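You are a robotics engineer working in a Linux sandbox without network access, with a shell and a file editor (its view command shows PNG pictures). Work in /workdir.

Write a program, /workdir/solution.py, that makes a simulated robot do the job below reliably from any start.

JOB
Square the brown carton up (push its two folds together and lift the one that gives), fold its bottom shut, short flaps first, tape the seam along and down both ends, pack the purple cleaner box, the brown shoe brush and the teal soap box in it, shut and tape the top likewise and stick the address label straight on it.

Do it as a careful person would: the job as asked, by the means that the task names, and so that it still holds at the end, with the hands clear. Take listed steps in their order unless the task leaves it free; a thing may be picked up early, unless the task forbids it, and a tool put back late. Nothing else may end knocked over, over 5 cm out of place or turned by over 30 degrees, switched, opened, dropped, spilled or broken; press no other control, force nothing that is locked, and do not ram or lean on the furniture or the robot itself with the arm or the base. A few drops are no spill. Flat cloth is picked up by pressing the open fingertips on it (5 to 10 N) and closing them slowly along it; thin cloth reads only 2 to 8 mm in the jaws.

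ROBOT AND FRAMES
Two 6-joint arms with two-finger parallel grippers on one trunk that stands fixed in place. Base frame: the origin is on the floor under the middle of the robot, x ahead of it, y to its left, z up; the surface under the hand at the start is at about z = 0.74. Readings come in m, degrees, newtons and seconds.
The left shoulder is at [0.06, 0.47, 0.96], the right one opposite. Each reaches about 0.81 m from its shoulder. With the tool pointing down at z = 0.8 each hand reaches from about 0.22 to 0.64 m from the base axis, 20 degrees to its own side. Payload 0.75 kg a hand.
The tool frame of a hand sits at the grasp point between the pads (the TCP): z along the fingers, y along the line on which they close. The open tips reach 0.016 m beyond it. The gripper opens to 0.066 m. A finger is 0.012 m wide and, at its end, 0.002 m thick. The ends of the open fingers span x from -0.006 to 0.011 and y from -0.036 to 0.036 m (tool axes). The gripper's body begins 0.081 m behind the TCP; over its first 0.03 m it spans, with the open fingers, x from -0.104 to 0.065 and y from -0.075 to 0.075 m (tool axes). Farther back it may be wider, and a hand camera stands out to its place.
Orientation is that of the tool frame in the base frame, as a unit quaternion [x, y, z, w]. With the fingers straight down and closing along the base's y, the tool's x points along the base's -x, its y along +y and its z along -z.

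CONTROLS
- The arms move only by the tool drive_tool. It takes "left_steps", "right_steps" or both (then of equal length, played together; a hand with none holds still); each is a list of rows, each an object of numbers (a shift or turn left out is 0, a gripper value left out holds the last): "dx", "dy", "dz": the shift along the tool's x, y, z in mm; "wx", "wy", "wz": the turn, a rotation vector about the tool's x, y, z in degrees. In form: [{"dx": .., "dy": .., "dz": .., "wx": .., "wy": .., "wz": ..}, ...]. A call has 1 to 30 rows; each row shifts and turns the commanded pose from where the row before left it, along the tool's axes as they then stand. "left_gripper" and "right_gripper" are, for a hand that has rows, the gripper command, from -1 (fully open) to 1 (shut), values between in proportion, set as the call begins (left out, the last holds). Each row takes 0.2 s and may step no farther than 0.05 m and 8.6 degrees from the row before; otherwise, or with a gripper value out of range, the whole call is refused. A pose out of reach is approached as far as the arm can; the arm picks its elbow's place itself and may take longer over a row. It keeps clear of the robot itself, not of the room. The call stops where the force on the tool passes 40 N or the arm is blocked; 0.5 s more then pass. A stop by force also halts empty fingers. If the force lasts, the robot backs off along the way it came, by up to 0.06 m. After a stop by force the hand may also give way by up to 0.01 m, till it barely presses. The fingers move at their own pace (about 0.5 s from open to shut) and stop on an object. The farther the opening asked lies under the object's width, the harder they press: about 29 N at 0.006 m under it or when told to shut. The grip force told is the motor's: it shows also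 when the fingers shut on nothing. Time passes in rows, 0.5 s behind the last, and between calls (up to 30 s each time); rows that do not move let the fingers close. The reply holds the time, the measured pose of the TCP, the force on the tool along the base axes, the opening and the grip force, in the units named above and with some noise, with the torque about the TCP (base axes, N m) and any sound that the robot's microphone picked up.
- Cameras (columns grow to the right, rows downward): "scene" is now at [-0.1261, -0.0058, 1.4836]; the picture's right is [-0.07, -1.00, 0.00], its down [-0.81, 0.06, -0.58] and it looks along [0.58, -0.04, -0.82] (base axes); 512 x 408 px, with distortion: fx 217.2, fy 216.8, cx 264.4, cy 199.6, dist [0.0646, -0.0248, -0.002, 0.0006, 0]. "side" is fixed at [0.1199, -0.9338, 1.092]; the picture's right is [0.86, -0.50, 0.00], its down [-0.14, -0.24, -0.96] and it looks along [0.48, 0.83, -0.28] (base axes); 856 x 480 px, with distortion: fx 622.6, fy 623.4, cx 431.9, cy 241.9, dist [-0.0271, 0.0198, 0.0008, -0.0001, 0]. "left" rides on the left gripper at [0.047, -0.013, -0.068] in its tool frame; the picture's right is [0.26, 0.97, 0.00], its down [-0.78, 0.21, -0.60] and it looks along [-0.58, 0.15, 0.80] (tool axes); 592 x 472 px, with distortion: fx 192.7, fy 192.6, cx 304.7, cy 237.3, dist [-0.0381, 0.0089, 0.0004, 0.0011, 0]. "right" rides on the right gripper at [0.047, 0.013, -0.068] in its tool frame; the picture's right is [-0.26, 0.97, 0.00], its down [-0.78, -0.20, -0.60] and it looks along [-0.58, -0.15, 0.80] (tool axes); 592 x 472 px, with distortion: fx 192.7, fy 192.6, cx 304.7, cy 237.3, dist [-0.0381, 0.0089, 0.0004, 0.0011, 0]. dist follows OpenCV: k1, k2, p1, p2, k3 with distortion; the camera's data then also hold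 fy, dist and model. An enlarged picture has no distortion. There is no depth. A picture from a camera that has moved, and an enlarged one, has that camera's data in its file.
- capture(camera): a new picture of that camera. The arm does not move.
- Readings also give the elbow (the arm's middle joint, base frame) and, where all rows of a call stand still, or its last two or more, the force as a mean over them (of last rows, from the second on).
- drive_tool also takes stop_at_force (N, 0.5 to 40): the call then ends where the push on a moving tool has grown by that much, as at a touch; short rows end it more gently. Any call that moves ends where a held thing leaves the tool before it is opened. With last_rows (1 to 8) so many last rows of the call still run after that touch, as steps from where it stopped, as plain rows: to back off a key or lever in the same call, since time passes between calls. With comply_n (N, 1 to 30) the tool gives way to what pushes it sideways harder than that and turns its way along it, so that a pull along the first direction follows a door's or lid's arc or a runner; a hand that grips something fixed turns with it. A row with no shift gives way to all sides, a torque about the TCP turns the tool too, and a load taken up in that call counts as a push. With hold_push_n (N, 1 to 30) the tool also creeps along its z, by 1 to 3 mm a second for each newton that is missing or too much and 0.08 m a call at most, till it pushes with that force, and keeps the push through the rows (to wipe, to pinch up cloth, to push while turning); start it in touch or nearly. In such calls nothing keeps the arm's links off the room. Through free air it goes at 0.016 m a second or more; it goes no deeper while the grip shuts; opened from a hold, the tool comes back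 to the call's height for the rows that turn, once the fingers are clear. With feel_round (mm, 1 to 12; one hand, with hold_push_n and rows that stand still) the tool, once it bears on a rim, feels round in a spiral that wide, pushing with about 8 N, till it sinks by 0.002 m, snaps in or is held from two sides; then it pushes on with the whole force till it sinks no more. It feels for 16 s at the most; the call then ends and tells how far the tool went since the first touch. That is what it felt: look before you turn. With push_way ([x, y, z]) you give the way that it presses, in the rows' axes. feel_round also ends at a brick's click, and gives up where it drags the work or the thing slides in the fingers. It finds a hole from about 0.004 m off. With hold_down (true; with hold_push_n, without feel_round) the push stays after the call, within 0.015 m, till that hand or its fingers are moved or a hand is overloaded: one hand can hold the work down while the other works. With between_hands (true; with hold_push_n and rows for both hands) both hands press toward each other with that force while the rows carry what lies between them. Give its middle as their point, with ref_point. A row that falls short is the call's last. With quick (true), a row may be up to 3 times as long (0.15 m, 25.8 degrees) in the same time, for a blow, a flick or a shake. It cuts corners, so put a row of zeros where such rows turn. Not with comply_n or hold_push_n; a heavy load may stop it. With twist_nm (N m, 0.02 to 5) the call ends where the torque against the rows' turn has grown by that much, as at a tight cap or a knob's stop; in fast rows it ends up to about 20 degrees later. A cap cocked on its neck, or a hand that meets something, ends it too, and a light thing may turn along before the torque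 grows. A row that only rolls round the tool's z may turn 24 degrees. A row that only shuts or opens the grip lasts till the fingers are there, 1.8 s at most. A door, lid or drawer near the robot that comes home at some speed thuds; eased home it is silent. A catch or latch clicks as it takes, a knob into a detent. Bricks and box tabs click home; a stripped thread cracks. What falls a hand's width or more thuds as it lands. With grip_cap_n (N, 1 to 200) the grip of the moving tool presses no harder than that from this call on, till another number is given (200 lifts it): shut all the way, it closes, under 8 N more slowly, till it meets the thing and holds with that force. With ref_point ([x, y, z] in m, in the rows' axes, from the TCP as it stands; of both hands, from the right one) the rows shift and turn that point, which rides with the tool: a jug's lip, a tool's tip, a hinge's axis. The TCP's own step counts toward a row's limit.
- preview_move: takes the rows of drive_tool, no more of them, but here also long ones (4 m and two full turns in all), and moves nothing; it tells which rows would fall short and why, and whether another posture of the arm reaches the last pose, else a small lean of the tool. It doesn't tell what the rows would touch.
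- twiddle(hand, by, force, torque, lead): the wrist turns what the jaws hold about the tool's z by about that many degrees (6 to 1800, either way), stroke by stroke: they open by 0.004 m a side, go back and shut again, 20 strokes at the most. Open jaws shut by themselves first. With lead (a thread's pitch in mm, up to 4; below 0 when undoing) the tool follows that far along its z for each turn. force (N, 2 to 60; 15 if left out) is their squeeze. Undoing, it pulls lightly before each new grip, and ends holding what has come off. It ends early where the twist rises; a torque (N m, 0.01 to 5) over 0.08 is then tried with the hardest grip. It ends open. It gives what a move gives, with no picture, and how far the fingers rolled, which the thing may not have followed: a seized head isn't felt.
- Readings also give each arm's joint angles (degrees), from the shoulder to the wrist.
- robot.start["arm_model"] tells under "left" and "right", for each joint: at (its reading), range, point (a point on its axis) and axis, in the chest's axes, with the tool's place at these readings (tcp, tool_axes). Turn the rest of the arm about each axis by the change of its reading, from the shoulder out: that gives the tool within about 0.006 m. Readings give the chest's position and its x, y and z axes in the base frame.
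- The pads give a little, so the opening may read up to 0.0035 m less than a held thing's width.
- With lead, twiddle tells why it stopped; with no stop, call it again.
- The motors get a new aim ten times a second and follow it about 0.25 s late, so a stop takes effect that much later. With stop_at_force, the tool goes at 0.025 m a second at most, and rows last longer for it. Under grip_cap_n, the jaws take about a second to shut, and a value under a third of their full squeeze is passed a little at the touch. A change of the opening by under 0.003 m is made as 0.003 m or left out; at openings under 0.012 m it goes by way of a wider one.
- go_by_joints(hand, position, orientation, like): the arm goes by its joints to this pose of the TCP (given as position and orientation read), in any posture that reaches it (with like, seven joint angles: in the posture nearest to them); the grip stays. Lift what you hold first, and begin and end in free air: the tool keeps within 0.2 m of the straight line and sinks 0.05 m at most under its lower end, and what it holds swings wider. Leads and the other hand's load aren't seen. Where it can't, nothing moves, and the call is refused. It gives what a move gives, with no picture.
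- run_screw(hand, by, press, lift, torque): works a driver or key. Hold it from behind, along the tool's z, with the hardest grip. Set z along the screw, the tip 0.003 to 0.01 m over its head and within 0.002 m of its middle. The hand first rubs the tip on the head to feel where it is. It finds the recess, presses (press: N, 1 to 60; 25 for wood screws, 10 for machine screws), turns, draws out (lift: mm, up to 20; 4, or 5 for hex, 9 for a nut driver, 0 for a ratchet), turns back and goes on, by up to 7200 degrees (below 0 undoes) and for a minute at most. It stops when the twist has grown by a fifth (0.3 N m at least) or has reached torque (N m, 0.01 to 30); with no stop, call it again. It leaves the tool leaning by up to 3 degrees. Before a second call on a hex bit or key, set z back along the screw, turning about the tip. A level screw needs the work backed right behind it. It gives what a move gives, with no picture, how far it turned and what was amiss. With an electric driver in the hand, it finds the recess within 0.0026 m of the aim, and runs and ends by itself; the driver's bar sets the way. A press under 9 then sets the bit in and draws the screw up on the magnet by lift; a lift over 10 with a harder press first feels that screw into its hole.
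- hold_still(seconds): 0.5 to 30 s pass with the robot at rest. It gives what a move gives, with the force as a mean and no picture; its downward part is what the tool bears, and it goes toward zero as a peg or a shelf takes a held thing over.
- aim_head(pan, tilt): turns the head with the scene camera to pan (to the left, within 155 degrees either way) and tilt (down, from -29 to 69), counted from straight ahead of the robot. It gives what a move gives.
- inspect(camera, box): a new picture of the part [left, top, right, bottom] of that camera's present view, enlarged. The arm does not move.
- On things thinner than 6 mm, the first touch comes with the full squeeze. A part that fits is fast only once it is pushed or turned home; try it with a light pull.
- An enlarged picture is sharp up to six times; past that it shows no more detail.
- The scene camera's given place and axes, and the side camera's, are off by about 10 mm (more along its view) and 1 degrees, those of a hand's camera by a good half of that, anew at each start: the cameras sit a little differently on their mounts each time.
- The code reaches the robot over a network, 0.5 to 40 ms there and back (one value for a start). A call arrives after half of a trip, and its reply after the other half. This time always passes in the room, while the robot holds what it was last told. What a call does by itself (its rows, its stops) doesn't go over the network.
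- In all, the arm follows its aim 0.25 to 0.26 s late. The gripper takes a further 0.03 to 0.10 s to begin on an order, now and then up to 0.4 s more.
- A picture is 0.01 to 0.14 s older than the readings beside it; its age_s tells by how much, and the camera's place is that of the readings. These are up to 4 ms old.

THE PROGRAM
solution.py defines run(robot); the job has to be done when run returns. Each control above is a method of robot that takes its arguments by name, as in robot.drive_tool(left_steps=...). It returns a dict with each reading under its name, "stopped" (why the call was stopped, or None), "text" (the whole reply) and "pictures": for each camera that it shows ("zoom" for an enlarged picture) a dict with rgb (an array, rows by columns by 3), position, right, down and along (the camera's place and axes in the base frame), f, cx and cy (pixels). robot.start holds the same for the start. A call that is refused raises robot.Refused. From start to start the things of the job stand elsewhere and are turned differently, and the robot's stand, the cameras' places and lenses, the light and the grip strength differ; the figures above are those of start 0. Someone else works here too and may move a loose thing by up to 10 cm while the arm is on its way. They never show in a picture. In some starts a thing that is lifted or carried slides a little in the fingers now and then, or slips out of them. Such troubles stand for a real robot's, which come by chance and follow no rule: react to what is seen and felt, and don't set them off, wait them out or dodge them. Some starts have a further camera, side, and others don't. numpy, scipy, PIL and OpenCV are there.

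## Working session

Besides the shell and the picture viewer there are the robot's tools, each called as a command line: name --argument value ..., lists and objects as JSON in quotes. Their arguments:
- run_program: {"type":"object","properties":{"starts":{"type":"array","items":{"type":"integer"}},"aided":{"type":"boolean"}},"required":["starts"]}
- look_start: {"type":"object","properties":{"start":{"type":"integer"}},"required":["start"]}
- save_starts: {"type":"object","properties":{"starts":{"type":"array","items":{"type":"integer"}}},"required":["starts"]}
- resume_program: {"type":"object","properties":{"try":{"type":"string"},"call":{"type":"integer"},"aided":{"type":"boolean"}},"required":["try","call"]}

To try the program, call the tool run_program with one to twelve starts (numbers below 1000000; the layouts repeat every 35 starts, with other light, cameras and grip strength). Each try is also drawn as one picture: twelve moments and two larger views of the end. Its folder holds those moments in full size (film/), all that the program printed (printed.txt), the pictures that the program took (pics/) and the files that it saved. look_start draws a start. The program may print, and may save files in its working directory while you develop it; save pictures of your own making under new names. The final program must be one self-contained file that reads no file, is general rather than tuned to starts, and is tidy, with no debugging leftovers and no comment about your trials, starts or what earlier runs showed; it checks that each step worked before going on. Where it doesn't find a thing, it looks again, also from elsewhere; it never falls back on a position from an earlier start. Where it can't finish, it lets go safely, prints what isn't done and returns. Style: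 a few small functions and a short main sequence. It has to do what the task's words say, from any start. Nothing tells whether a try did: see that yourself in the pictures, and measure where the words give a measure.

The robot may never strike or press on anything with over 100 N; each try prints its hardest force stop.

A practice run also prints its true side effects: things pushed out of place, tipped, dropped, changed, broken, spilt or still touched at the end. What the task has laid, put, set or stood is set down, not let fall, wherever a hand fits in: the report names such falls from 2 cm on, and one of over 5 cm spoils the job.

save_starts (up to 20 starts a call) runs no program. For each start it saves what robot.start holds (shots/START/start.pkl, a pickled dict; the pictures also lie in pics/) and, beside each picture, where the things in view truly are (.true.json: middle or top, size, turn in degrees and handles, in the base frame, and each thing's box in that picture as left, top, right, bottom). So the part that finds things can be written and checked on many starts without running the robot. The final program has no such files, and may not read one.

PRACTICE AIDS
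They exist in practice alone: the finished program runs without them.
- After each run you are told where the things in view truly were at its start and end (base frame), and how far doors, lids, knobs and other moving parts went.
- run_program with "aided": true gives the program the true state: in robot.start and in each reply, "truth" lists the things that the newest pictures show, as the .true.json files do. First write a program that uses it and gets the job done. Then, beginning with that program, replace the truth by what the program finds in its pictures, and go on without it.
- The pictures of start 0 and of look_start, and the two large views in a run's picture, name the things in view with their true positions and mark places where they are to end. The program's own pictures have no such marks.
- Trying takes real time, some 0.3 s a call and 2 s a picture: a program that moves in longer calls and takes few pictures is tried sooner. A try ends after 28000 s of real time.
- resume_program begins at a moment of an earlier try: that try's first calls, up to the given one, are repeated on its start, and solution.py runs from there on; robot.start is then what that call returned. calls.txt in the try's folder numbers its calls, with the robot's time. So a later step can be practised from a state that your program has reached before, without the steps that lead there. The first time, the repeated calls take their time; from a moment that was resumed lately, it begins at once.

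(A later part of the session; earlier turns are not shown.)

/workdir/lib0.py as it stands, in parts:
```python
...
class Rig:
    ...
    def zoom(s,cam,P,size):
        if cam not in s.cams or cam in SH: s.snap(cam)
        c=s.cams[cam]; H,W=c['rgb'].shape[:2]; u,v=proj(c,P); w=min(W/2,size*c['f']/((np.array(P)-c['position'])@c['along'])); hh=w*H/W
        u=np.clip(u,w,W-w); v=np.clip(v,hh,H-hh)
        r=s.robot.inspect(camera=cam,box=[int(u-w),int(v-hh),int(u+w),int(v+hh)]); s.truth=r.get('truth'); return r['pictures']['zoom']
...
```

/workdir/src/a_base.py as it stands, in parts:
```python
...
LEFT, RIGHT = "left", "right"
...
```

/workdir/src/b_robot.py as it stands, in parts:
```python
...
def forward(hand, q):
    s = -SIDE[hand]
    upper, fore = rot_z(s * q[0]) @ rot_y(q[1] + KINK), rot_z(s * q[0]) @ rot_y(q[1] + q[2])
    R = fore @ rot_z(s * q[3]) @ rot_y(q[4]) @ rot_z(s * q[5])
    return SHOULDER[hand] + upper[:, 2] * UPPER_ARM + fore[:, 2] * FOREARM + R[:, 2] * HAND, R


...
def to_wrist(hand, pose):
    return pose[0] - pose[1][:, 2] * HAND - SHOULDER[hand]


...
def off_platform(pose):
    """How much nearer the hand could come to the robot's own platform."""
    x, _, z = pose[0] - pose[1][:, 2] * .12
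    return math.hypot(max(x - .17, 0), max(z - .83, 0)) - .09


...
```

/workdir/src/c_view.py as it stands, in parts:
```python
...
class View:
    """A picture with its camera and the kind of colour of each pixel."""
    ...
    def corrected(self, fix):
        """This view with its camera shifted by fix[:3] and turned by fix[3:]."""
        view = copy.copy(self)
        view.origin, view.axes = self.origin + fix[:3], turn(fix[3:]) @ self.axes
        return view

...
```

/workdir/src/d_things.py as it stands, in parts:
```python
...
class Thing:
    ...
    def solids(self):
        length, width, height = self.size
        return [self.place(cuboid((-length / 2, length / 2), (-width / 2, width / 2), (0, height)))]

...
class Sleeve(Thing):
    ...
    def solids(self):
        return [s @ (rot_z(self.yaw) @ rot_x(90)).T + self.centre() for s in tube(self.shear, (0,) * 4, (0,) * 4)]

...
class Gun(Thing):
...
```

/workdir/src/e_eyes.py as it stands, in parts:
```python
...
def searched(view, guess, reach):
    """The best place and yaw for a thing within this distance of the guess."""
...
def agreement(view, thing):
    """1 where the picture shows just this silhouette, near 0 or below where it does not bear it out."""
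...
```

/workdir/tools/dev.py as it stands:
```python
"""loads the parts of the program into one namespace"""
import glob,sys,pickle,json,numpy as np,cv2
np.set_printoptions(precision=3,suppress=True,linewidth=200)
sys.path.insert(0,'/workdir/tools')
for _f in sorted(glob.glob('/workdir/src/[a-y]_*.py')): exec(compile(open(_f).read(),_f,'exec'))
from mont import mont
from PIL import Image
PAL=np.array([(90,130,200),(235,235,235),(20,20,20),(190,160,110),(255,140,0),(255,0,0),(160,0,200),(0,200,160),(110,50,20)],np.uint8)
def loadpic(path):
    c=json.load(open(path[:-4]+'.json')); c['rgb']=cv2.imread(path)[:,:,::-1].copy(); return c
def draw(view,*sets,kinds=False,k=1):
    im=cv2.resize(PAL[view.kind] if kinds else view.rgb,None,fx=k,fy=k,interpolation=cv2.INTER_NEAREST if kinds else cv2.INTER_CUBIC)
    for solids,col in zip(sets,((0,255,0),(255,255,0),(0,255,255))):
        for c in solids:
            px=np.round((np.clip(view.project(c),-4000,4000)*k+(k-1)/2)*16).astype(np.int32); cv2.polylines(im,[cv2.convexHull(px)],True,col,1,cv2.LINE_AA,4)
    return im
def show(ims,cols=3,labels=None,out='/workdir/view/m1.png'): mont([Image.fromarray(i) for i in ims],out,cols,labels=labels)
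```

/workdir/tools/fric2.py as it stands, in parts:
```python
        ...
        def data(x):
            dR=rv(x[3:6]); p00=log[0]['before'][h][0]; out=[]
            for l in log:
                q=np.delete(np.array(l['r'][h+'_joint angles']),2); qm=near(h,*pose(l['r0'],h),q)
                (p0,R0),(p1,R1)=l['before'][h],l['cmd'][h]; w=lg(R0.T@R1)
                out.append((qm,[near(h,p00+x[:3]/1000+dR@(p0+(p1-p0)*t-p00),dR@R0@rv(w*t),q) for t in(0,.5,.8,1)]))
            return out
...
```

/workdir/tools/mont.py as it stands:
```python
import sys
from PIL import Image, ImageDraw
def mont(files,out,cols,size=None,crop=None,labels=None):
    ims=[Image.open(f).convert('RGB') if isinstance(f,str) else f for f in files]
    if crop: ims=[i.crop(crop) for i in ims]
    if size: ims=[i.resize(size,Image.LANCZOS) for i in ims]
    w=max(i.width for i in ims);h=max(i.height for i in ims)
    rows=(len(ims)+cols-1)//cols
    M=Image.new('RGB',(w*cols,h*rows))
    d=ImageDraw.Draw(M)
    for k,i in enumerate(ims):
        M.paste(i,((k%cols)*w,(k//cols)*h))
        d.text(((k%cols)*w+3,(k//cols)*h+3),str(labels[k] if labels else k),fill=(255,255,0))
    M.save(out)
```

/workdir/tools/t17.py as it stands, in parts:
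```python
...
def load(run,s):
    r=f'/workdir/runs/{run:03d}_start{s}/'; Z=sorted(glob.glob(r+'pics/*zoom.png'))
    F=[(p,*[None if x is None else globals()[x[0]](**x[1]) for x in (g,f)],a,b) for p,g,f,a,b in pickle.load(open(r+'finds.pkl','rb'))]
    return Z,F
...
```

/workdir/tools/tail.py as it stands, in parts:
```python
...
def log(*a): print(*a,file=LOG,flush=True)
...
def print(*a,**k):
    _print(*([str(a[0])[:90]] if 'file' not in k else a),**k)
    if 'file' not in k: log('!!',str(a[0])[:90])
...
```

```bash
cd /workdir/tools; cat > /tmp/t6.py <<'E'
import sys,pickle,numpy as np,re,glob
from dev import *
for d in sorted(glob.glob('/workdir/runs/0[6-9]*_start*')):
    try: L=open(d+'/log.txt').read().splitlines()
    except: continue
    calls={int(l.split()[0]):l for l in L if "robot's body" in l and l.split()[0].isdigit()}
    if not calls: continue
    try: f=open(d+'/data.pkl','rb')
    except: continue
    while True:
        try: n,who,h,name,rows,goal,way,bias,cmd,q,F,T,st=pickle.load(f)
        except EOFError: break
        except ValueError: break
        if n in calls and h==RIGHT:
            pose=forward(h,q); m=re.search(r'row (\d+): the arm.*short by ([\d.]+) m',calls[n])
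            print(d[-11:],n,who,rows,m.groups(),'tcp',np.round(pose[0],3),'z',np.round(pose[1][:,2],2),'x',np.round(pose[1][:,0],2),'wr',np.round(pose[0]-pose[1][:,2]*.2,3),'off %.3f'%off_platform(pose),'cmd %.3f'%off_platform(cmd))
E
PYTHONPATH=.:$PYTHONPATH python /tmp/t6.py | tail -40
```

```text
Traceback (most recent call last):
  File "/tmp/t6.py", line 16, in <module>
    print(d[-11:],n,who,rows,m.groups(),'tcp',np.round(pose[0],3),'z',np.round(pose[1][:,2],2),'x',np.round(pose[1][:,0],2),'wr',np.round(pose[0]-pose[1][:,2]*.2,3),'off %.3f'%off_platform(pose),'cmd %.3f'%off_platform(cmd))
                                                                                                                                                                                                              ~~~~~~~~~~~~^^^^^
  File "/workdir/src/b_robot.py", line 58, in off_platform
    x, _, z = pose[0] - pose[1][:, 2] * .12
                        ~~~~~~~^^^^^^
IndexError: invalid index to scalar variable.
```

```bash
cd /workdir/tools; sed -i "s/,'cmd %.3f'%off_platform(cmd))/,'cmd %.3f'%off_platform(forward(h,goal)))/" /tmp/t6.py; PYTHONPATH=.:$PYTHONPATH python /tmp/t6.py | tail -32; grep -h "40 N" ../runs/096_start31/printed.txt | cut -c1-420 | head -3; sed -n '722,726p' ../runs/096_start31/calls.txt | cut -c1-300; ls ../runs/096_start31/film
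```

```text
/074_start5 236 stand_up:9 5 ('5', '0.01') tcp [ 0.206 -0.083  0.84 ] z [ 0.45  0.27 -0.85] x [-0.71 -0.47 -0.52] wr [ 0.116 -0.136  1.011] off 0.023 cmd 0.015
/074_start5 251 stand_up:9 5 ('5', '0.005') tcp [ 0.21  -0.086  0.835] z [ 0.45  0.26 -0.85] x [-0.71 -0.47 -0.52] wr [ 0.121 -0.139  1.006] off 0.018 cmd 0.015
/078_start5 163 stand_up:10 6 ('3', '0.007') tcp [ 0.181 -0.093  0.857] z [ 0.5   0.21 -0.84] x [-0.75 -0.37 -0.54] wr [ 0.08  -0.135  1.024] off 0.037 cmd 0.012
/085_start0 501 near_end:4 7 ('1', '0.004') tcp [0.058 0.026 0.909] z [0.16 0.99 0.  ] x [ 0.95 -0.16 -0.27] wr [ 0.025 -0.171  0.909] off -0.011 cmd 0.002
096_start31 560 near_end:3 1 ('1', '0.015') tcp [0.074 0.1   0.882] z [ 0.4   0.85 -0.34] x [ 0.81 -0.5  -0.3 ] wr [-0.006 -0.071  0.949] off 0.002 cmd -0.004
096_start31 562 near_end:3 2 ('2', '0.01') tcp [0.073 0.1   0.881] z [ 0.4   0.85 -0.34] x [ 0.82 -0.5  -0.3 ] wr [-0.006 -0.07   0.949] off 0.002 cmd -0.004
096_start31 564 near_end:3 2 ('2', '0.013') tcp [0.073 0.101 0.88 ] z [ 0.39  0.85 -0.34] x [ 0.82 -0.49 -0.3 ] wr [-0.005 -0.07   0.948] off 0.001 cmd -0.004
096_start31 674 near_end:3 1 ('1', '0.008') tcp [0.049 0.107 0.886] z [ 0.4   0.85 -0.33] x [ 0.84 -0.49 -0.24] wr [-0.031 -0.064  0.952] off 0.006 cmd -0.003
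096_start31 676 near_end:3 2 ('2', '0.011') tcp [0.05  0.107 0.886] z [ 0.4   0.85 -0.33] x [ 0.84 -0.49 -0.23] wr [-0.031 -0.064  0.952] off 0.006 cmd -0.003
096_start31 678 near_end:3 2 ('2', '0.011') tcp [0.05  0.107 0.885] z [ 0.4   0.85 -0.33] x [ 0.84 -0.49 -0.23] wr [-0.031 -0.064  0.952] off 0.005 cmd -0.003
096_start33 287 near_end:2 5 ('5', '0.009') tcp [0.019 0.091 0.984] z [0.84 0.54 0.02] x [ 0.54 -0.84  0.01] wr [-0.15  -0.016  0.979] off 0.061 cmd 0.057
096_start33 289 near_end:2 2 ('1', '0.005') tcp [0.017 0.092 0.985] z [0.84 0.54 0.03] x [ 0.54 -0.84  0.01] wr [-0.151 -0.016  0.98 ] off 0.062 cmd 0.057
096_start33 291 near_end:2 2 ('1', '0.007') tcp [0.017 0.092 0.986] z [0.84 0.54 0.03] x [ 0.54 -0.84  0.01] wr [-0.151 -0.016  0.98 ] off 0.062 cmd 0.057
096_start33 413 near_end:2 5 ('5', '0.01') tcp [0.02  0.11  0.993] z [0.88 0.47 0.03] x [ 0.47 -0.88  0.01] wr [-0.156  0.015  0.988] off 0.070 cmd 0.060
096_start33 415 near_end:2 3 ('1', '0.005') tcp [0.02  0.11  0.993] z [0.88 0.47 0.03] x [ 0.47 -0.88  0.01] wr [-0.156  0.016  0.987] off 0.070 cmd 0.060
096_start33 417 near_end:2 3 ('1', '0.006') tcp [0.02  0.11  0.993] z [0.88 0.47 0.03] x [ 0.47 -0.88  0.01] wr [-0.156  0.016  0.987] off 0.070 cmd 0.060
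096_start33 420 lay_gun_down:3 6 ('1', '0.024') tcp [0.02  0.11  0.995] z [0.89 0.46 0.03] x [ 0.46 -0.89  0.  ] wr [-0.157  0.017  0.99 ] off 0.072 cmd 0.176
096_start33 422 lay_gun_down:3 6 ('2', '0.012') tcp [0.02  0.108 1.012] z [0.89 0.46 0.03] x [ 0.46 -0.89 -0.01] wr [-0.157  0.016  1.007] off 0.089 cmd 0.176
096_start33 545 near_end:2 5 ('5', '0.01') tcp [0.017 0.111 0.988] z [0.84 0.54 0.04] x [ 0.54 -0.84  0.02] wr [-0.151  0.002  0.981] off 0.064 cmd 0.059
096_start33 547 near_end:2 3 ('1', '0.004') tcp [0.017 0.111 0.989] z [0.84 0.54 0.04] x [ 0.54 -0.84  0.02] wr [-0.151  0.002  0.981] off 0.064 cmd 0.059
096_start33 549 near_end:2 3 ('1', '0.006') tcp [0.016 0.111 0.989] z [0.84 0.54 0.04] x [ 0.54 -0.84  0.02] wr [-0.152  0.002  0.981] off 0.064 cmd 0.059
096_start33 552 lay_gun_down:3 6 ('4', '0.021') tcp [0.014 0.112 1.037] z [0.84 0.53 0.04] x [ 0.53 -0.84  0.  ] wr [-0.154  0.005  1.03 ] off 0.113 cmd 0.169
096_start33 671 near_end:1 16 ('15', '0.014') tcp [0.025 0.088 1.032] z [ 0.91  0.38 -0.16] x [ 0.36 -0.92 -0.12] wr [-0.157  0.012  1.064] off 0.131 cmd 0.086
seal_top: stopped in row 10 (right hand): the force on the tool passed its limit at 40 N (
722 1004.2 s drive_tool
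723 1006.8 s drive_tool
724 1006.8 s capture
725 1008.4 s drive_tool
726 1008.4 s capture
00_0s.png
01_31s.png
02_71s.png
03_123s.png
04_174s.png
05_254s.png
06_354s.png
07_499s.png
08_654s.png
09_810s.png
10_947s.png
11_1056s.png
```

```bash
cd /workdir/tools; sed -n '520,562p' ../runs/096_start31/log.txt | cut -c1-130; cat tail.py | head -120
```

```text
 520  746.6 far_end:4            d5  R[ 3 -2  5] w20 F24 
     find pic110 far_end:5 carton (0.387 -0.041 -17) 0.1s
 522  747.9 seam:3               d3  R[ 2  2 -3] w20 F22 
     gun cap32 sag1 skew-2 roller[0.202 0.023 0.008] 
     line pic111 [ 92 -31  43] -15 > [92 -2 35] -1 None
 525  749.2 seam:3               d2  R[ 3 -1 -1] w20 F4 
 526  749.9 seam:3               d1  R[ 1 -2 -7] w20 F18 
 527  750.6 seam:3               d1  R[ 0 -1 -8] w20 F13 
 528  752.5 seam:5               d7  R[ 1  0 15] w20 F8 heard: rip 
     line pic112 [95  2  4] 2 > [95  3  4] 2 None
 530  754.5 seam:5               d7  R[-1  0 15] w20 F17 heard: rip 
     line pic113 [45  5  4] 1 > [45  5  4] 1 None
 532  756.5 seam:5               d7  R[ 0  0 15] w20 F15 heard: rip 
     line pic114 [-1  7  4] 1 > [-1  7  4] 1 None
 534  758.6 seam:5               d7  R[-1 -1 14] w20 F15 heard: rip 
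     line pic115 [-50   5   4] 1 > [-50   5   4] 1 None
 536  760.6 seam:5               d7  R[-1 -2 15] w20 F14 heard: rip 
     line pic116 [-98   6   5] 2 > [-98  -1   4] 0 None
 538  762.2 seam:9               d5  R[ 1 -2 -2] w20 F13 
 539  768.8 near_end:1           d30 R[86 81 34] w19 F3 
 540  770.9 near_end:1           d8  R[ 0  0 -5] w20 F20 
     gun cap33 sag1 skew-1 roller[0.203 0.022 0.013] 
     line pic117 [-117  -24   34] -14 > [-112   -2   33] -1 None
 543  772.2 near_end:1           d2  R[ 1 -3 -4] w20 F3 
 544  772.9 near_end:1           d1  R[ 2 -2 -2] w20 F3 
 545  773.7 near_end:1           d1  R[ 0 -1 -1] w20 F2 
 546  775.2 near_end:2           d5  R[ 0 -1  0] w20 F13 
 547  776.3 near_end:3           d3  R[0 0 8] w20 F9 
     gun cap34 sag10 skew-2 roller[0.198 0.02  0.035] 
     line pic118 [-144    6  -17] -8 > [-145    1  -15] -5 None
 550  777.7 near_end:3           d2  R[0 2 8] w20 F17 
 551  778.4 near_end:3           d1  R[-1  2  6] w20 F6 
 552  779.1 near_end:3           d1  R[1 2 7] w20 F8 
 553  780.8 near_end:3           d5  R[-6  3  3] w20 F17 heard: rip 
 554  781.7 near_end:3           d2  R[-6  3  2] w20 F15 
 555  783.0 near_end:3           d4  R[16 -2  2] w20 F17 
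D near h-31 sag13 d9 w19.6 R > w19.6 R
 556  783.9 near_end:3           d2  R[12  0  5] w20 F8 
     gun cap35 sag11 skew-2 roller[0.197 0.018 0.035] 
     line pic119 [-130    9  -35] -9 > [-130    4  -33] -6 None
 559  785.3 near_end:3           d2  R[12  0  7] w20 F11 
 560  786.0 near_end:3           d1  R[11  0  8] w20 F11 out of reach, approached as far as the arm can: row 1 (row 1: the arm wou
 561  787.1 near_end:3           d2  L[  4 -13  31] w66 F18 
# ---- development only: logging, truth, resuming
import sys,pickle,glob,time,traceback,os
np.set_printoptions(precision=3,suppress=True,linewidth=200)
LOG=open('log.txt','a'); DATA=open('data.pkl','ab')
def log(*a): print(*a,file=LOG,flush=True)
def caller(skip=('move','swing','follow','play','grip','take','touch','wait','jump','roll','approach','call','f','find','look','views','from_hand','dev_find','<lambda>','see_gun','find_carton','<genexpr>','<dictcomp>','dev_gun','hover','line_up','dev_line','dev_stroke','stroke','down_end','lift_gun')):
    f=sys._getframe(1); out=[]
    while f and len(out)<1:
        if f.f_code.co_name not in skip and f.f_code.co_name!='caller': out.append(f'{f.f_code.co_name}:{f.f_lineno-f.f_code.co_firstlineno}')
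        f=f.f_back
    return out[0]
def cpose(T):
    th=[t['now'] if 'left' in n or 'right' in n else 180-t['now'] for n,t in T.items() if n.endswith(' wall')]; th=th[0] if th else 90
    e=vec(cos(th),0,sin(th)); n=vec(-sin(th),0,cos(th)); V=vec(0,1,0)
    mid={'front':-.075*e-vec(0,0,.002),'back':.075*e+vec(0,0,.002),'left':vec(-.11,0,0)+.002*n,'right':vec(.11,0,0)-.002*n}; P=[];Q=[]
    for k,m in mid.items():
        w=T.get('brown carton' if k=='front' else f'brown carton {k} wall')
        if w: P.append(m); Q.append(w['centre'])
        for f,s in(('top',1),('bottom',-1)):
            t=T.get(f'brown carton {k} {f} flap')
            if t: P.append(m+V*s*(.046 if k in('front','back') else .042)); Q.append(t['pivot'])
    if len(P)<3: return None
    P,Q=np.array(P),np.array(Q); R=Rotation.align_vectors(Q-Q.mean(0),P-P.mean(0))[0].as_matrix(); return Q.mean(0)-R@P.mean(0),R,th
def carton_text(T):
    c=cpose(T)
    if not c: return '-'
    c,M,th=c; yaw=wrap(math.degrees(math.atan2(M[1,0],M[0,0]))+45,180)-45
    return f"c{c} yaw{yaw:.1f} uz{M[2,0]:.2f} vz{M[2,1]:.2f} th{th:.0f} "+' '.join(f"{n[13]}{n.split()[3][0]}{t['now']:.0f}" for n,t in sorted(T.items()) if n.endswith(' flap') and abs(t['now'])>4)
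NAMES={'cleaner box':'purple cleaner box','shoe brush':'brown shoe brush','soap box':'teal soap box','label':'address label'}
class Spy:
    def __init__(s,robot): s.r=robot; s.start=robot.start; s.Refused=robot.Refused; s.n=0; s.T={}; s.job=None; s.last=robot.start; s.pics=-1; s.hp=0; s.t0=time.time()
    def call(s,name,**k):
        try: r=getattr(s.r,name)(**k)
        except s.Refused as e: log('   REFUSED',name,caller(),e); raise
        s.n+=1; s.last=r if 'time_s' in r else s.last; s.pics+=name=='inspect'; s.hp+=name=='capture'
        if name in('capture','inspect') and 'truth' in r: s.T={t['name']:t for t in r['truth']}
        return r
    def __getattr__(s,name):
        def f(**k):
            r=s.call(name,**k)
            if name in('drive_tool','go_by_joints','hold_still') and s.job:
                rig=s.job.rig; rig.reply=r; who=caller(); hands=[h for h in SIDE if k.get(h+'_steps') or k.get('hand')==h]
                n=len(k.get(hands[0]+'_steps',[])) if hands else 0
                for h in hands: a=rig.arms[h]; pickle.dump((s.n,who,h,name,n,a.joints-a.offset,a.way,a.bias,inverse(h,a.command,a.reading(r)),a.reading(r),r[h+'_contact_force'],r[h+'_ft_torque'],r['stopped']),DATA); DATA.flush()
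                heard=re.findall(r'heard[^\n]*',r['text'])
                log(f"{s.n:4d} {r['time_s']:6.1f} {who:20s} {name[0]}{n:<2d}",*[f"{h[0].upper()}{np.round(1000*(rig.pose(h)[0]-rig.goal(h)[0])).astype(int)} w{1000*rig.width(h):.0f} F{np.linalg.norm(r[h+'_contact_force']):.0f}" for h in hands],*heard,*re.findall(r'out of reach[^\n]*',r['text']),re.sub(r'the force on the tool passed its limit| ?\(the readings.*|; the commanded.*','',r['stopped'] or ''))
                if CONFIG.get('snap')=='all' and who.split(':')[0] not in('calibrate','survey') or who.split(':')[0] in CONFIG.get('snap','').split():
                    if n>1 and getattr(s.job,'carton',None):
                        s.job.eyes.look(s.job.carton.at(z=.83) if 'good' not in who else rig.pose(LEFT)[0],.27); t=true_roller(s.job) if who.split(':')[0] in('far_end','near_end','tack') else None; log(f'        pic{s.pics}',carton_text(s.T)) if not t else log(f'     roller pic{s.pics} TRUE{np.round(1000*t[0]).astype(int)} {t[1]:.0f} lean{t[2]:.0f}',*re.findall(r'[fb][bt]\d+',carton_text(s.T)))
                        if CONFIG.get('side') and 'side' in s.start['pictures']: s.call('capture',camera='side')
            return r
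        return f
_find=Eyes.find
def dev_find(self,guess,reach=.3):
    spy=self.robot; t0=time.process_time()
    try: t=_find(self,guess,reach)
    except Failed: log(f'     FIND FAILED pic{spy.pics}',guess,'|',carton_text(spy.T)); raise
    finally: FINDS.append((spy.pics,guess,locals().get('t'),self.fix,self.whole.white)); pickle.dump([(p,*[None if x is None else (type(x).__name__,vars(x)) for x in(g,f)],a,b) for p,g,f,a,b in FINDS],open('finds.pkl','wb'))
    T=spy.T; txt=f"({t.x:.3f} {t.y:.3f} {t.yaw:.0f})"+''.join(f' {k}{getattr(t,k):.0f}' for k in t.loose)
    if t.name=='carton':
        c=cpose(T)
        if c: txt+=f" err{np.round(1000*((t.centre() if isinstance(t,Sleeve) else t.at(z=t.middle))-c[0])).astype(int)} | "+carton_text(T)
    else:
        k=T.get(NAMES.get(t.name)) or next((v for n,v in T.items() if t.name=='tape gun' and 'gun' in n and 'centre' in v),None)
        if k: txt+=f" err{np.round(1000*(t.at()-k['centre'])[:2]).astype(int)} {wrap(t.yaw-k['yaw']-90*(t.name=='label'),180):.0f} z{k['centre'][2]:.3f} tilt{k['tilt']}"
    log(f'     find pic{spy.pics} {caller()} {t.name}',txt,f'{time.process_time()-t0:.1f}s'); return t
FINDS=[]; Eyes.find=dev_find
_see=see_gun
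def dev_gun(job):
    roller,axes=_see(job); p,R=job.rig.pose(RIGHT); k=next((v for n,v in job.robot.T.items() if 'gun' in n and 'centre' in v),None)
    log(f'     gun cap{job.robot.hp} sag{math.degrees(math.asin(axes[2,0])):.0f} skew{math.degrees(math.asin(axes[1,0])):.0f} roller{roller}',np.round(1000*(p+R@(roller-axes@ROLLER)-k['centre'])).astype(int) if k else '')
    return roller,axes
see_gun=dev_gun
def true_roller(job):
    spy=job.robot; box=job.carton; T=spy.T; k=T.get('red tape gun'); c=cpose(T)
    if not(k and c and 'handles' in k): return None
    yaw=wrap(math.degrees(math.atan2(c[1][1,0],c[1][0,0]))+45,180)-45; ut,wt=heading(yaw); a=unit(vec(*k['centre'])-k['handles'][0])
    n=unit(np.cross(-wt,a)); ang=math.atan2(.0175,.0936); a2=a*math.cos(ang)-n*math.sin(ang); b2=np.cross(-wt,a2)
    r=k['centre']+a2*ROLLER[0]+b2*ROLLER[1]-c[0]-UP*.048
    return vec(r@ut,r@wt,r[2]),math.degrees(math.asin(a2@wt)),math.degrees(math.asin(a2@ut))
_line=Strip.line_up; LINES=[]
def dev_line(self):
    job=self.job; before=self.held; _line(self); spy=job.robot; box=job.carton; u,w=heading(box.yaw); B=np.array([u,w,UP]); p,R=job.rig.pose(RIGHT); t=true_roller(job)
    f=lambda h:f"{np.round(1000*B@(p+R@h[0]-box.at(z=box.top))).astype(int)} {math.degrees(math.asin(R@h[1][:,0]@w)):.0f}"
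    log(f'     line pic{spy.pics} {f(before)} > {f(self.held)}',t and f"TRUE{np.round(1000*t[0]).astype(int)} {t[1]:.0f} lean{t[2]:.0f}")
    LINES.append((spy.pics,job.eyes.fix,job.eyes.whole.white,(p,R),before,vars(box),t)); pickle.dump(LINES,open('lines.pkl','wb'))
Strip.line_up=dev_line
_stroke=Strip.stroke
def dev_stroke(self,place,start,end,depths,watch):
    job=self.job; rig=self.rig; old=self.roll; seen=[]; calls=[]
    def roll(*p,**k):
        old(*p,**k)
        if len(p)!=1 or k: return
        calls.append(p[0]); rolled=bool(seen)
        if rolled or 'rip' in rig.heard or len(calls)==len(depths):
            t=None
            if CONFIG.get('press'): job.eyes.look(job.carton.at(z=.83),.27); t=true_roller(job)
            seen.append((f"d{1000*depths[len(calls)-1]:.0f} " if not rolled else '> ')+(f"TRUE{np.round(1000*t[0]).astype(int)} y{t[1]:.0f} l{t[2]:.0f} " if t else '')+f"w{1000*rig.width(RIGHT):.1f} "+'R'*rig.heard.count('rip'))
    self.roll=roll
    try: r=_stroke(self,place,start,end,depths,watch)
    finally: del self.roll
    log(f"D {place.__name__[3:-4]} h{1000*start:.0f} sag{math.degrees(math.asin(self.held[1][2,0])):.0f}",*seen); return r
Strip.stroke=dev_stroke
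_taped=taped; TAPED=[]
def taped(view,box,places):
    b=_taped(view,box,places); spy=SPY[0]; hand=view.size[0]>550
    log(f'     bare pic{spy.pics if not hand else "cap%d"%spy.hp}',{id(SEAM):'seam',id(NEAR_END):'near',id(FAR_END):'far'}.get(id(places),'tack'),''.join('.#'[int(k)] for k in b))
    TAPED.append((hand,spy.pics,view.origin,view.axes,view.white,vars(box),places,b)); pickle.dump(TAPED,open('taped.pkl','wb')); return b
SPY=[]
def log_gun(job):
    spy=job.robot; job.eyes.look(vec(.45,-.2,TABLE),.6); k=spy.T.get('red tape gun')
    if not k and 'side' in spy.start['pictures']: spy.call('capture',camera='side'); k=spy.T.get('red tape gun')
    log(f'     GUN pic{spy.pics}',k and {a:b for a,b in k.items() if a in('centre','yaw','tilt','handles','size')},carton_text(spy.T))
_letgo=let_go
def let_go(job):
    slipped=job.put_back and not job.rig.holds(); _letgo(job)
    if slipped: log_gun(job)
_inside=shows_inside
def shows_inside(job,good):
    box=job.carton; _fh=job.eyes.from_hand; view=_fh(LEFT); job.eyes.from_hand=lambda h:view; r=_inside(job,good); del job.eyes.from_hand
```

```bash
cd /workdir/tools; cat v.py; ls ../runs/096_start31/pics | tail -32 | tr '\n' ' '
```

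```text
"""v.py RUN [kind] [idx list] [cols] [scale] -> view/m1.png"""
import sys,glob; sys.path.insert(0,'/workdir/tools')
from mont import mont
from PIL import Image
run=sorted(glob.glob("/workdir/runs/*"))[-1] if sys.argv[1]=="last" else sorted(glob.glob(f"/workdir/runs/{int(sys.argv[1]):03d}_*"))[0] if sys.argv[1].isdigit() else sys.argv[1]
kind=sys.argv[2] if len(sys.argv)>2 else 'zoom'
f=sorted(glob.glob(f'{run}/film/*.png')) if kind=='film' else sorted(glob.glob(f'{run}/pics/*{kind}.png')) if not kind.startswith('/') else sorted(glob.glob(f'{run}{kind}'))
idx=eval(sys.argv[3]) if len(sys.argv)>3 and sys.argv[3]!='-' else range(len(f))
f=[f[i] for i in idx if -len(f)<=i<len(f)]
cols=int(sys.argv[4]) if len(sys.argv)>4 else 3
sc=float(sys.argv[5]) if len(sys.argv)>5 else .7
ims=[Image.open(x).convert('RGB') for x in f]; ims=[i.resize((int(i.width*sc),int(i.height*sc)),Image.LANCZOS) for i in ims]
mont(ims,'/workdir/view/m1.png',cols,labels=[x.split('/')[-1][:-4] for x in f]); print(len(f),run)
774_zoom.json 774_zoom.png 775_right.json 775_right.png 776_zoom.json 776_zoom.png 777_zoom.json 777_zoom.png 780_right.json 780_right.png 782_right.json 782_right.png 784_right.json 784_right.png 786_right.json 786_right.png 793_zoom.json 793_zoom.png 796_zoom.json 796_zoom.png 805_zoom.json 805_zoom.png 807_zoom.json 807_zoom.png 808_zoom.json 808_zoom.png 809_left.json 809_left.png 810_right.json 810_right.png 817_zoom.json 817_zoom.png 
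```

View /workdir/runs/096_start31/film/11_1056s.png

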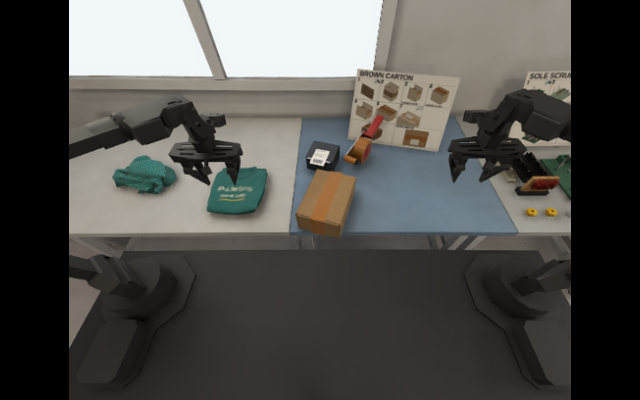

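```bash
cd /workdir/tools; python v.py ../runs/096_start31 right "[-6,-5,-4,-2]" 2 .7; cat > /tmp/t7.py <<'E'
import sys,pickle,numpy as np,re,glob
from dev import *
for d in sorted(glob.glob('/workdir/runs/09[56]_start*'))+sorted(glob.glob('/workdir/runs/08[56]_start*')):
    f=open(d+'/data.pkl','rb'); out=[]; stops=[]
    while True:
        try: n,who,h,name,rows,goal,way,bias,cmd,q,F,T,st=pickle.load(f)
        except EOFError: break
        sp=np.linalg.norm(to_wrist(h,forward(h,q)))
        if h==RIGHT and who.split(':')[0] in('far_end','seam','tack','lay_gun_down','near_end'): out.append((sp,np.linalg.norm(F)))
        if st and '40 N' in st: stops.append((n,who,h[0],round(sp,3)))
    o=np.array(out) if out else np.zeros((1,2)); print(d[-11:],'F90 %.0f max %.0f'%(np.percentile(o[:,1],90),o[:,1].max()),stops[:6])
E
PYTHONPATH=.:$PYTHONPATH python /tmp/t7.py
```

```text
4 ../runs/096_start31
095_start24 F90 20 max 29 []
095_start31 F90 22 max 27 []
095_start32 F90 22 max 28 []
095_start33 F90 24 max 29 []
/095_start6 F90 25 max 33 [(497, 'far_end:3', 'r', np.float64(0.56)), (508, 'far_end:3', 'r', np.float64(0.56)), (516, 'far_end:3', 'r', np.float64(0.564)), (518, 'far_end:3', 'r', np.float64(0.564)), (523, 'far_end:4', 'r', np.float64(0.561)), (526, 'seam:3', 'r', np.float64(0.562))]
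096_start24 F90 23 max 29 []
096_start31 F90 25 max 29 [(723, 'far_end:1', 'r', np.float64(0.534)), (725, 'lay_gun_down:3', 'r', np.float64(0.536)), (727, 'lay_gun_down:3', 'r', np.float64(0.533)), (729, 'lay_gun_down:3', 'r', np.float64(0.534)), (731, 'lay_gun_down:3', 'r', np.float64(0.533))]
096_start33 F90 23 max 27 []
/096_start6 F90 24 max 29 [(249, 'far_end:4', 'r', np.float64(0.55))]
/085_start0 F90 18 max 24 []
/085_start1 F90 21 max 26 []
085_start11 F90 18 max 21 []
085_start13 F90 16 max 25 []
085_start14 F90 16 max 19 []
085_start16 F90 18 max 21 []
085_start17 F90 25 max 28 []
085_start18 F90 21 max 25 []
/085_start2 F90 18 max 24 []
/085_start4 F90 20 max 24 []
/085_start6 F90 26 max 27 [(200, 'tack:2', 'r', np.float64(0.602)), (203, 'lay_gun_down:5', 'r', np.float64(0.598)), (205, 'lay_gun_down:5', 'r', np.float64(0.594)), (207, 'lay_gun_down:5', 'r', np.float64(0.592)), (209, 'lay_gun_down:5', 'r', np.float64(0.589))]
/085_start8 F90 24 max 30 []
086_start19 F90 23 max 29 []
086_start20 F90 26 max 30 []
086_start21 F90 21 max 26 []
086_start22 F90 24 max 29 []
086_start23 F90 28 max 31 []
086_start24 F90 27 max 32 []
086_start25 F90 21 max 26 []
086_start26 F90 28 max 31 []
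086_start27 F90 24 max 25 []
086_start28 F90 27 max 29 []
086_start29 F90 20 max 25 []
086_start30 F90 22 max 26 []
```

View /workdir/view/m1.png

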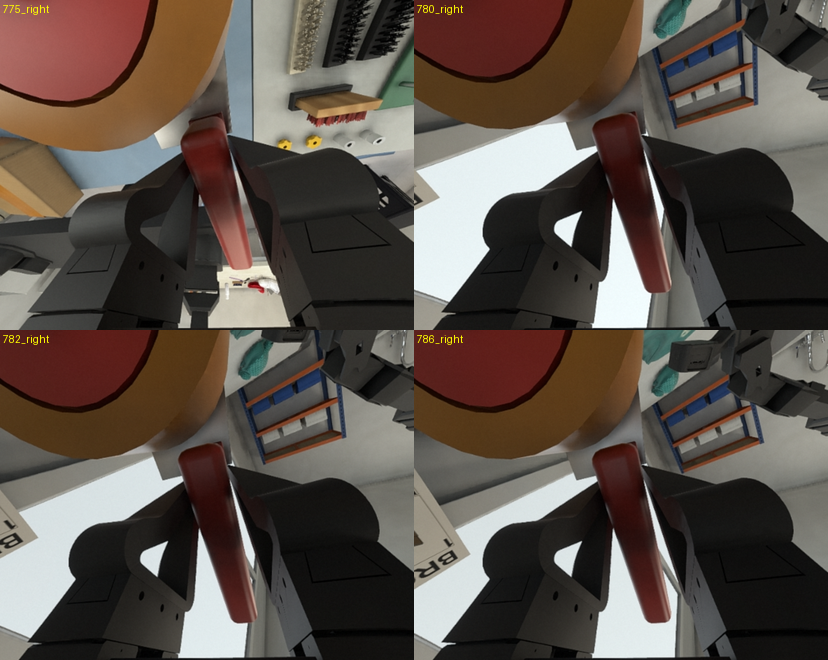

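```bash
cd /workdir; grep -l "right hand).*left the tool\|gun has slipped" runs/0[6-9]*/log.txt | while read f; do echo $f; grep -n -B2 -A14 "right hand).*left the tool\|gun has slipped" $f | grep -v "tried:" | cut -c1-200 | head -14; done | head -70
```

```text
runs/084_start0/log.txt
253- 269  373.0 far_end:2            d1  R[ 0  0 -2] w22 F10 
254- 270  373.7 far_end:2            d1  R[-1  0  1] w22 F11 
255: 271  375.8 far_end:3            d4  R[1 0 6] w0 F1 heard: thud stopped in row 4 (right hand): the held thing left the tool
256-        pic75 c[ 0.348 -0.072  0.861] yaw-19.4 uz0.00 vz-1.00 th88 bb90 bt6 fb53 lb96 rb96
257:!! seal_bottom: stopped in row 4 (right hand): the held thing left the tool; the commanded po
263- 278  385.1 shut_long_flaps:3    d3  L[0 1 1] w66 F10 R[-1  1  0] w66 F10 
264- 279  387.2 shut_long_flaps:4    d8  L[0 0 0] w66 F14 R[ 1 -1 -3] w66 F7 
265-     find pic76 shut_long_flaps:4 carton (0.355 -0.084 -19) err[ 7 -5  0] | c[ 0.347 -0.078  0.861] yaw-19.3 uz0.00 vz-1.00 th87 bb53 fb53 lb96 rb96 0.1s
266- 281  388.6 shut_long_flaps:5    d4  L[-1  1 -1] w66 F13 R[-1 -1 -2] w66 F7 
267- 282  389.3 shut_long_flaps:5    d1  R[ 0  0 -2] w66 F8 
268- 283  391.7 shut_long_flaps:6    d9  L[ 0  1 -2] w66 F16 R[0 1 0] w66 F11 
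269- 284  393.6 hold_shut:3          d7  L[ 0 -1  9] w66 F13 R[ 3  6 14] w66 F20 
270- 285  399.1 hold_shut:6          h0  
271- 286  401.0 hold_shut:7          d7  L[ -2 -18  31] w66 F34 
runs/084_start14/log.txt
179- 196  285.9 take_gun:5           d4  R[0 0 1] w55 F6 
180- 197  287.2 take_gun:6           d3  R[-1  0  0] w22 F9 
181: 198  289.6 take_gun:8           d11 R[  2   1 -99] w0 F2 stopped in row 7 (right hand): the held thing left the tool
182:!! seal_bottom: stopped in row 7 (right hand): the held thing left the tool; the commanded po
188- 204  298.4 shut_long_flaps:3    d3  L[-1 -1  0] w66 F14 R[-1  0  0] w66 F10 
189- 205  300.8 shut_long_flaps:4    d9  L[-2 -1 -4] w66 F18 R[ 0 -1 -4] w66 F5 
190-     find pic51 shut_long_flaps:4 carton (0.354 -0.085 -20) right62 err[ 1 -3  0] | c[ 0.353 -0.082  0.861] yaw-21.3 uz0.00 vz-1.00 th88 bb53 fb53 lb96 rb96 0.1s
191- 207  302.4 shut_long_flaps:5    d4  L[-1 -1 -2] w66 F7 R[ 1 -2 -4] w66 F6 
192- 208  303.4 shut_long_flaps:5    d1  L[-1  1 -3] w66 F14 R[-1  0 -3] w66 F9 
193- 209  304.1 shut_long_flaps:5    d1  L[-1  1 -3] w66 F8 R[-1  1 -1] w66 F7 
194- 210  306.4 shut_long_flaps:6    d9  L[-1  0  1] w66 F19 R[-1  2  3] w66 F11 
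195- 211  308.4 hold_shut:3          d7  L[-1 -5 12] w66 F11 R[0 4 9] w66 F11 
196- 212  313.9 hold_shut:6          h0  
--
runs/086_start20/log.txt
484-     bare pic144 near ##
485-     gun cap37 sag49 skew-2 roller[0.142 0.026 0.14 ] [-2  1  6]
486: 499  711.4 lay_gun_down:6       d30 R[  2 175 213] w0 F2 heard: thud stopped in row 14 (right hand): the held thing left the tool
487:!! seal_bottom: stopped in row 14 (right hand): the held thing left the tool; the commanded p
493-     GUN pic145 None c[ 0.351 -0.065  0.861] yaw-19.8 uz-0.00 vz-1.00 th89 bb91 fb90 lb98 rb101
494-!! Not done: shut and tape the bottom; turn it over; open the top; pack the cleaner box; pack
495-END 507 718.3 c[ 0.351 -0.065  0.861] yaw-19.8 uz-0.00 vz-1.00 th89 bb91 fb90 lb98 rb101
496-
497-    brown carton: {'centre': [0.324, -0.137, 0.861], 'size': [0.22, 0.091, 0.004], 'yaw': -20.0, 'tilt': 90, 'foot_top_z': [0.816, 0.907]} 
498-    purple cleaner box: {'centre': [0.401, 0.593, 0.761], 'size': [0.135, 0.042, 0.042], 'yaw': -180.0, 'tilt': 0, 'foot_top_z': [0.74, 0.782]} 
499-    brown carton inside: {'top': [0.35, -0.065, 0.901], 'size': [0.208, 0.138], 'yaw': -20.0} 
500-    brown shoe brush: {'centre': [0.485, 0.266, 0.756], 'size': [0.104, 0.04, 0.033], 'yaw': 2.0, 'tilt': 0, 'foot_top_z': [0.74, 0.773]} 
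501-    teal soap box: {'centre': [0.561, 0.597, 0.754], 'size': [0.07, 0.045, 0.028], 'yaw': 91.0, 'tilt': 0, 'foot_top_z': [0.74, 0.768]} 
runs/086_start29/log.txt
437- 447  664.1 take_gun:5           d4  R[ 0 -1  1] w55 F6 
438- 448  665.5 take_gun:6           d3  R[-1  0  0] w22 F9 
439: 449  667.6 take_gun:8           d11 R[ -15   -4 -118] w0 F0 stopped in row 6 (right hand): the held thing left the tool
440:!! seal_top: stopped in row 6 (right hand): the held thing left the tool; the commanded pose 
446-     GUN pic127 {'centre': [0.476, -0.497, 0.769], 'size': [0.307, 0.125, 0.058], 'yaw': 16.0, 'tilt': 0, 'handles': [[0.391, -0.539, 0.769]]} c[ 0.374 -0.075  0.787] yaw-13.8 uz-0.00 vz1.00 th89 
447-     find pic128 shut_top:2 carton (0.367 -0.074 -13) right55 err[-8  1  0] | c[ 0.374 -0.075  0.787] yaw-13.8 uz-0.00 vz1.00 th89 bt50 fb90 ft52 lt88 rt88 0.1s
448- 457  676.8 shut_long_flaps:3    d3  L[ 1 -1 -1] w66 F12 R[ 0 -1  0] w66 F10 
449- 458  679.3 shut_long_flaps:4    d10 L[-1  2 -2] w66 F13 R[ 0 -1 -3] w66 F6 
450-     find pic129 shut_long_flaps:4 carton (0.366 -0.074 -14) right55 err[-8  1  0] | c[ 0.374 -0.075  0.787] yaw-13.7 uz0.00 vz1.00 th89 bb90 bt50 fb90 ft52 lt88 rt88 0.1s
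451- 460  680.7 shut_long_flaps:5    d4  L[ 0  0 -1] w66 F14 R[ 0  0 -2] w66 F9 
452- 461  681.4 shut_long_flaps:5    d1  R[ 1  0 -2] w66 F11 
453- 462  682.1 shut_long_flaps:5    d1  L[ 1 -1 -1] w66 F11 
454- 463  684.7 shut_long_flaps:6    d9  L[ 0  1 -2] w66 F15 R[ 0  1 -1] w66 F10 
runs/093_start24/log.txt
411- 428  534.9 seam:9               d5  R[-1 -1  1] w16 F23 
412- 429  536.8 tear_off:2           d7  R[-2 -4 -1] w16 F28 
413:!! seal_bottom: the tape gun has slipped out
419-     GUN pic107 {'centre': [0.414, -0.381, 0.769], 'size': [0.307, 0.125, 0.058], 'yaw': -59.0, 'tilt': 0, 'handles': [[0.351, -0.309, 0.769]]} c[ 0.403 -0.098  0.861] yaw-13.5 uz-0.00 vz-1.00 th8
420- 436  546.5 shut_long_flaps:3    d3  L[2 0 0] w66 F12 R[0 0 0] w66 F10 
421- 437  548.8 shut_long_flaps:4    d9  L[-2  1 -2] w66 F15 R[ 1 -1 -7] w66 F6 
422-     find pic108 shut_long_flaps:4 carton (0.410 -0.096 -12) err[6 2 0] | c[ 0.403 -0.098  0.861] yaw-13.4 uz-0.00 vz-1.00 th89 bb91 fb90 lb97 rb100 0.1s
423- 439  550.3 shut_long_flaps:5    d4  L[-1  1 -1] w66 F15 R[ 2 -4 -2] w66 F6 
424- 440  551.0 shut_long_flaps:5    d1  R[-1  2 -3] w66 F13 
425- 441  551.9 shut_long_flaps:5    d1  L[ 0 -1 -2] w66 F18 R[-2  2  1] w66 F8 
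426- 442  554.3 shut_long_flaps:6    d9  L[ 1  1 -2] w66 F22 R[-2  3  3] w66 F11 
```

```bash
cd /workdir; sed -n '426,450p' runs/093_start24/log.txt | cut -c1-220 | grep -v "^ [0-9]* .*hold_shut\|tried:"; sed -n '271,290p' runs/084_start0/log.txt | cut -c1-200 | grep -v "hold_shut\|tried:"; cat src/a_base.py | sed -n 1,111p
```

```text
 442  554.3 shut_long_flaps:6    d9  L[ 1  1 -2] w66 F22 R[-2  3  3] w66 F11 
 448  571.3 take_gun:2           d24 R[ 0  2 -1] w55 F14 
     FIND FAILED pic111 Gun(x=0.5024280157411168, y=-0.4660185839259518, yaw=11.0625, size=(0, 0, 0), colours=(4, 5), name='tape gun') | c[ 0.405 -0.092  0.861] yaw-13.4 uz0.00 vz-1.00 th89 bb91 bt6 fb90 lb96
!! seal_bottom: the tape gun is not to be seen
 458  582.6 shut_long_flaps:3    d3  L[-1  0  0] w66 F12 R[0 0 1] w66 F11 
 459  584.9 shut_long_flaps:4    d9  L[-3  2 -4] w66 F16 R[ 0 -1 -4] w66 F5 
     find pic112 shut_long_flaps:4 carton (0.408 -0.101 -13) err[6 2 0] | c[ 0.402 -0.102  0.861] yaw-13.5 uz-0.00 vz-1.00 th89 bb91 fb90 lb96 rb100 0.1s
 461  586.0 shut_long_flaps:4    d2  L[-2  2 -4] w66 F19 R[-1  1  1] w66 F12 
     find pic113 shut_long_flaps:4 carton (0.408 -0.101 -13) err[6 2 0] | c[ 0.402 -0.102  0.861] yaw-13.5 uz-0.00 vz-1.00 th89 bb91 fb90 lb96 rb100 0.1s
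 463  587.4 shut_long_flaps:5    d4  L[-2 -1 -1] w66 F18 R[ 0  0 -2] w66 F6 
 464  588.2 shut_long_flaps:5    d1  L[-1 -1 -1] w66 F18 
 465  589.0 shut_long_flaps:5    d1  L[ 1  0 -1] w66 F7 R[ 0  1 -2] w66 F13 
 466  591.4 shut_long_flaps:6    d9  L[ 0  1 -1] w66 F21 R[-1  0 -2] w66 F13 
 289  407.8 take_gun:2           d22 R[-1  0 -1] w55 F13 
     FIND FAILED pic79 Gun(x=0.4660973535343768, y=-0.5802589220860026, yaw=10.5, size=(0, 0, 0), colours=(4, 5), name='tape gun') | c[ 0.353 -0.064  0.861] yaw-19.3 uz-0.00 vz-1.00 th88 bb90 bt12 fb5
!! seal_bottom: the tape gun is not to be seen
 299  417.9 shut_long_flaps:3    d3  L[-1 -1  1] w66 F11 R[-1 -1  0] w66 F10 
 300  420.2 shut_long_flaps:4    d9  L[-2  0 -6] w66 F14 R[ 0 -1 -1] w66 F6 
     find pic80 shut_long_flaps:4 carton (0.347 -0.094 -21) right63 err[ 4 -6  0] | c[ 0.343 -0.088  0.861] yaw-19.3 uz0.00 vz-1.00 th87 bb53 fb53 lb95 rb96 0.1s
 302  421.2 shut_long_flaps:4    d2  L[-2  1 -5] w66 F16 R[-1  0  1] w66 F10 
     find pic81 shut_long_flaps:4 carton (0.348 -0.094 -21) right64 err[ 4 -6  0] | c[ 0.343 -0.088  0.861] yaw-19.3 uz0.00 vz-1.00 th87 bb53 fb53 lb95 rb96 0.1s
 304  422.7 shut_long_flaps:5    d4  L[-2  0 -2] w66 F5 R[ 1  0 -1] w66 F6 
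 305  423.4 shut_long_flaps:5    d1  L[-1  0 -4] w66 F18 
 306  424.1 shut_long_flaps:5    d1  L[ 0  1 -2] w66 F6 R[ 0  0 -2] w66 F11 
 307  426.5 shut_long_flaps:6    d9  L[2 0 1] w66 F18 R[ 0  2 -1] w66 F11 
"""Erects, tapes, packs, closes and labels the brown carton with two arms.

Lengths are in metres, angles in degrees, places in the base frame. A pose is (position, rotation matrix).
Everything is found by fitting silhouettes of known shapes to the colours in the head camera's pictures.
"""
import copy
import itertools
import math
import re
from contextlib import suppress
from dataclasses import dataclass, replace

import cv2
import numpy as np
from scipy.optimize import least_squares
from scipy.spatial.transform import Rotation

TABLE = 0.74
UP = np.array([0.0, 0.0, 1.0])
LEFT, RIGHT = "left", "right"
SIDE = {LEFT: 1, RIGHT: -1}


class Failed(Exception):
    """A step could not be done."""


class Stopped(Failed):
    """A move ended because the hand pushed too hard."""


class GaveUp(Exception):
    """A step failed again and again."""


# ------------------------------------------------------------------ geometry

def vec(*values):
    return np.array(values, float)


def sin(angle):
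    return math.sin(math.radians(angle))


def cos(angle):
    return math.cos(math.radians(angle))


def unit(v):
    return np.asarray(v, float) / np.linalg.norm(v)


def wrap(angle, period=360):
    return (angle + period / 2) % period - period / 2


def turn(rotvec):
    return cv2.Rodrigues(np.radians(np.asarray(rotvec, float)))[0]


def turn_of(R):
    return Rotation.from_matrix(R).as_rotvec(degrees=True)


def rot_x(a):
    return np.array([[1, 0, 0], [0, cos(a), -sin(a)], [0, sin(a), cos(a)]])


def rot_y(a):
    return np.array([[cos(a), 0, sin(a)], [0, 1, 0], [-sin(a), 0, cos(a)]])


def rot_z(a):
    return np.array([[cos(a), -sin(a), 0], [sin(a), cos(a), 0], [0, 0, 1]])


def heading(yaw):
    """The level direction at this yaw and the one to its left."""
    return vec(cos(yaw), sin(yaw), 0), vec(-sin(yaw), cos(yaw), 0)


def tilted(toward, angle):
    """Straight down, tilted toward a level direction."""
    return toward * sin(angle) - UP * cos(angle)


def frame(z, x):
    """The tool orientation with fingers along z and its x axis nearest to x."""
    z = unit(z)
    x = unit(x - (x @ z) * z)
    return np.column_stack([x, np.cross(z, x), z])


def blend(a, b, part):
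    return a[0] + (b[0] - a[0]) * part, a[1] @ turn(turn_of(a[1].T @ b[1]) * part)


def shifted(pose, by):
    return pose[0] + by, pose[1]


def cuboid(xs, ys, zs):
    return np.array(list(itertools.product(xs, ys, zs)), float)


CORNERS = cuboid((-1, 1), (-1, 1), (-1, 1))


def cylinder(x, y, radius, zs):
    return np.array([(x + radius * cos(a), y + radius * sin(a), z) for z in zs for a in range(0, 360, 12)])
```

```bash
cd /workdir/tools; cat > /tmp/t8.py <<'E'
from dev import *
ims=[]
for d,p in (('093_start24',107),('086_start20',145),('084_start0',77),('096_start31',-1)):
    d='/workdir/runs/'+d
    F=pickle.load(open(d+'/finds.pkl','rb')); P=sorted(glob.glob(d+'/pics/*zoom.png')); fix,white=F[-1][3:]
    if d.endswith('31'): p=len(P)-1
    v=View(loadpic(P[min(p,len(P)-1)]),white).corrected(fix)
    t=searched(v,Gun(.47,-.45,0),.6); print(d[-11:],t.x,t.y,t.yaw,agreement(v,t)); ims.append(draw(v,t.solids()))
show(ims,2)
E
PYTHONPATH=.:$PYTHONPATH python /tmp/t8.py; grep -n "def show" -A4 dev.py
```

```text
093_start24 0.42301592853330605 -0.3796418943457724 -60.0 0.2612058626534515
086_start20 0.6122893280720195 -0.3656025562861066 115.125 0.5602823812220692
/084_start0 0.8388291994481989 -0.16038612069737315 -22.125 -1.0
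096_start31 0.4699973434119291 -0.4500542127474047 -180.0 -1.0
17:def show(ims,cols=3,labels=None,out='/workdir/view/m1.png'): mont([Image.fromarray(i) for i in ims],out,cols,labels=labels)
```

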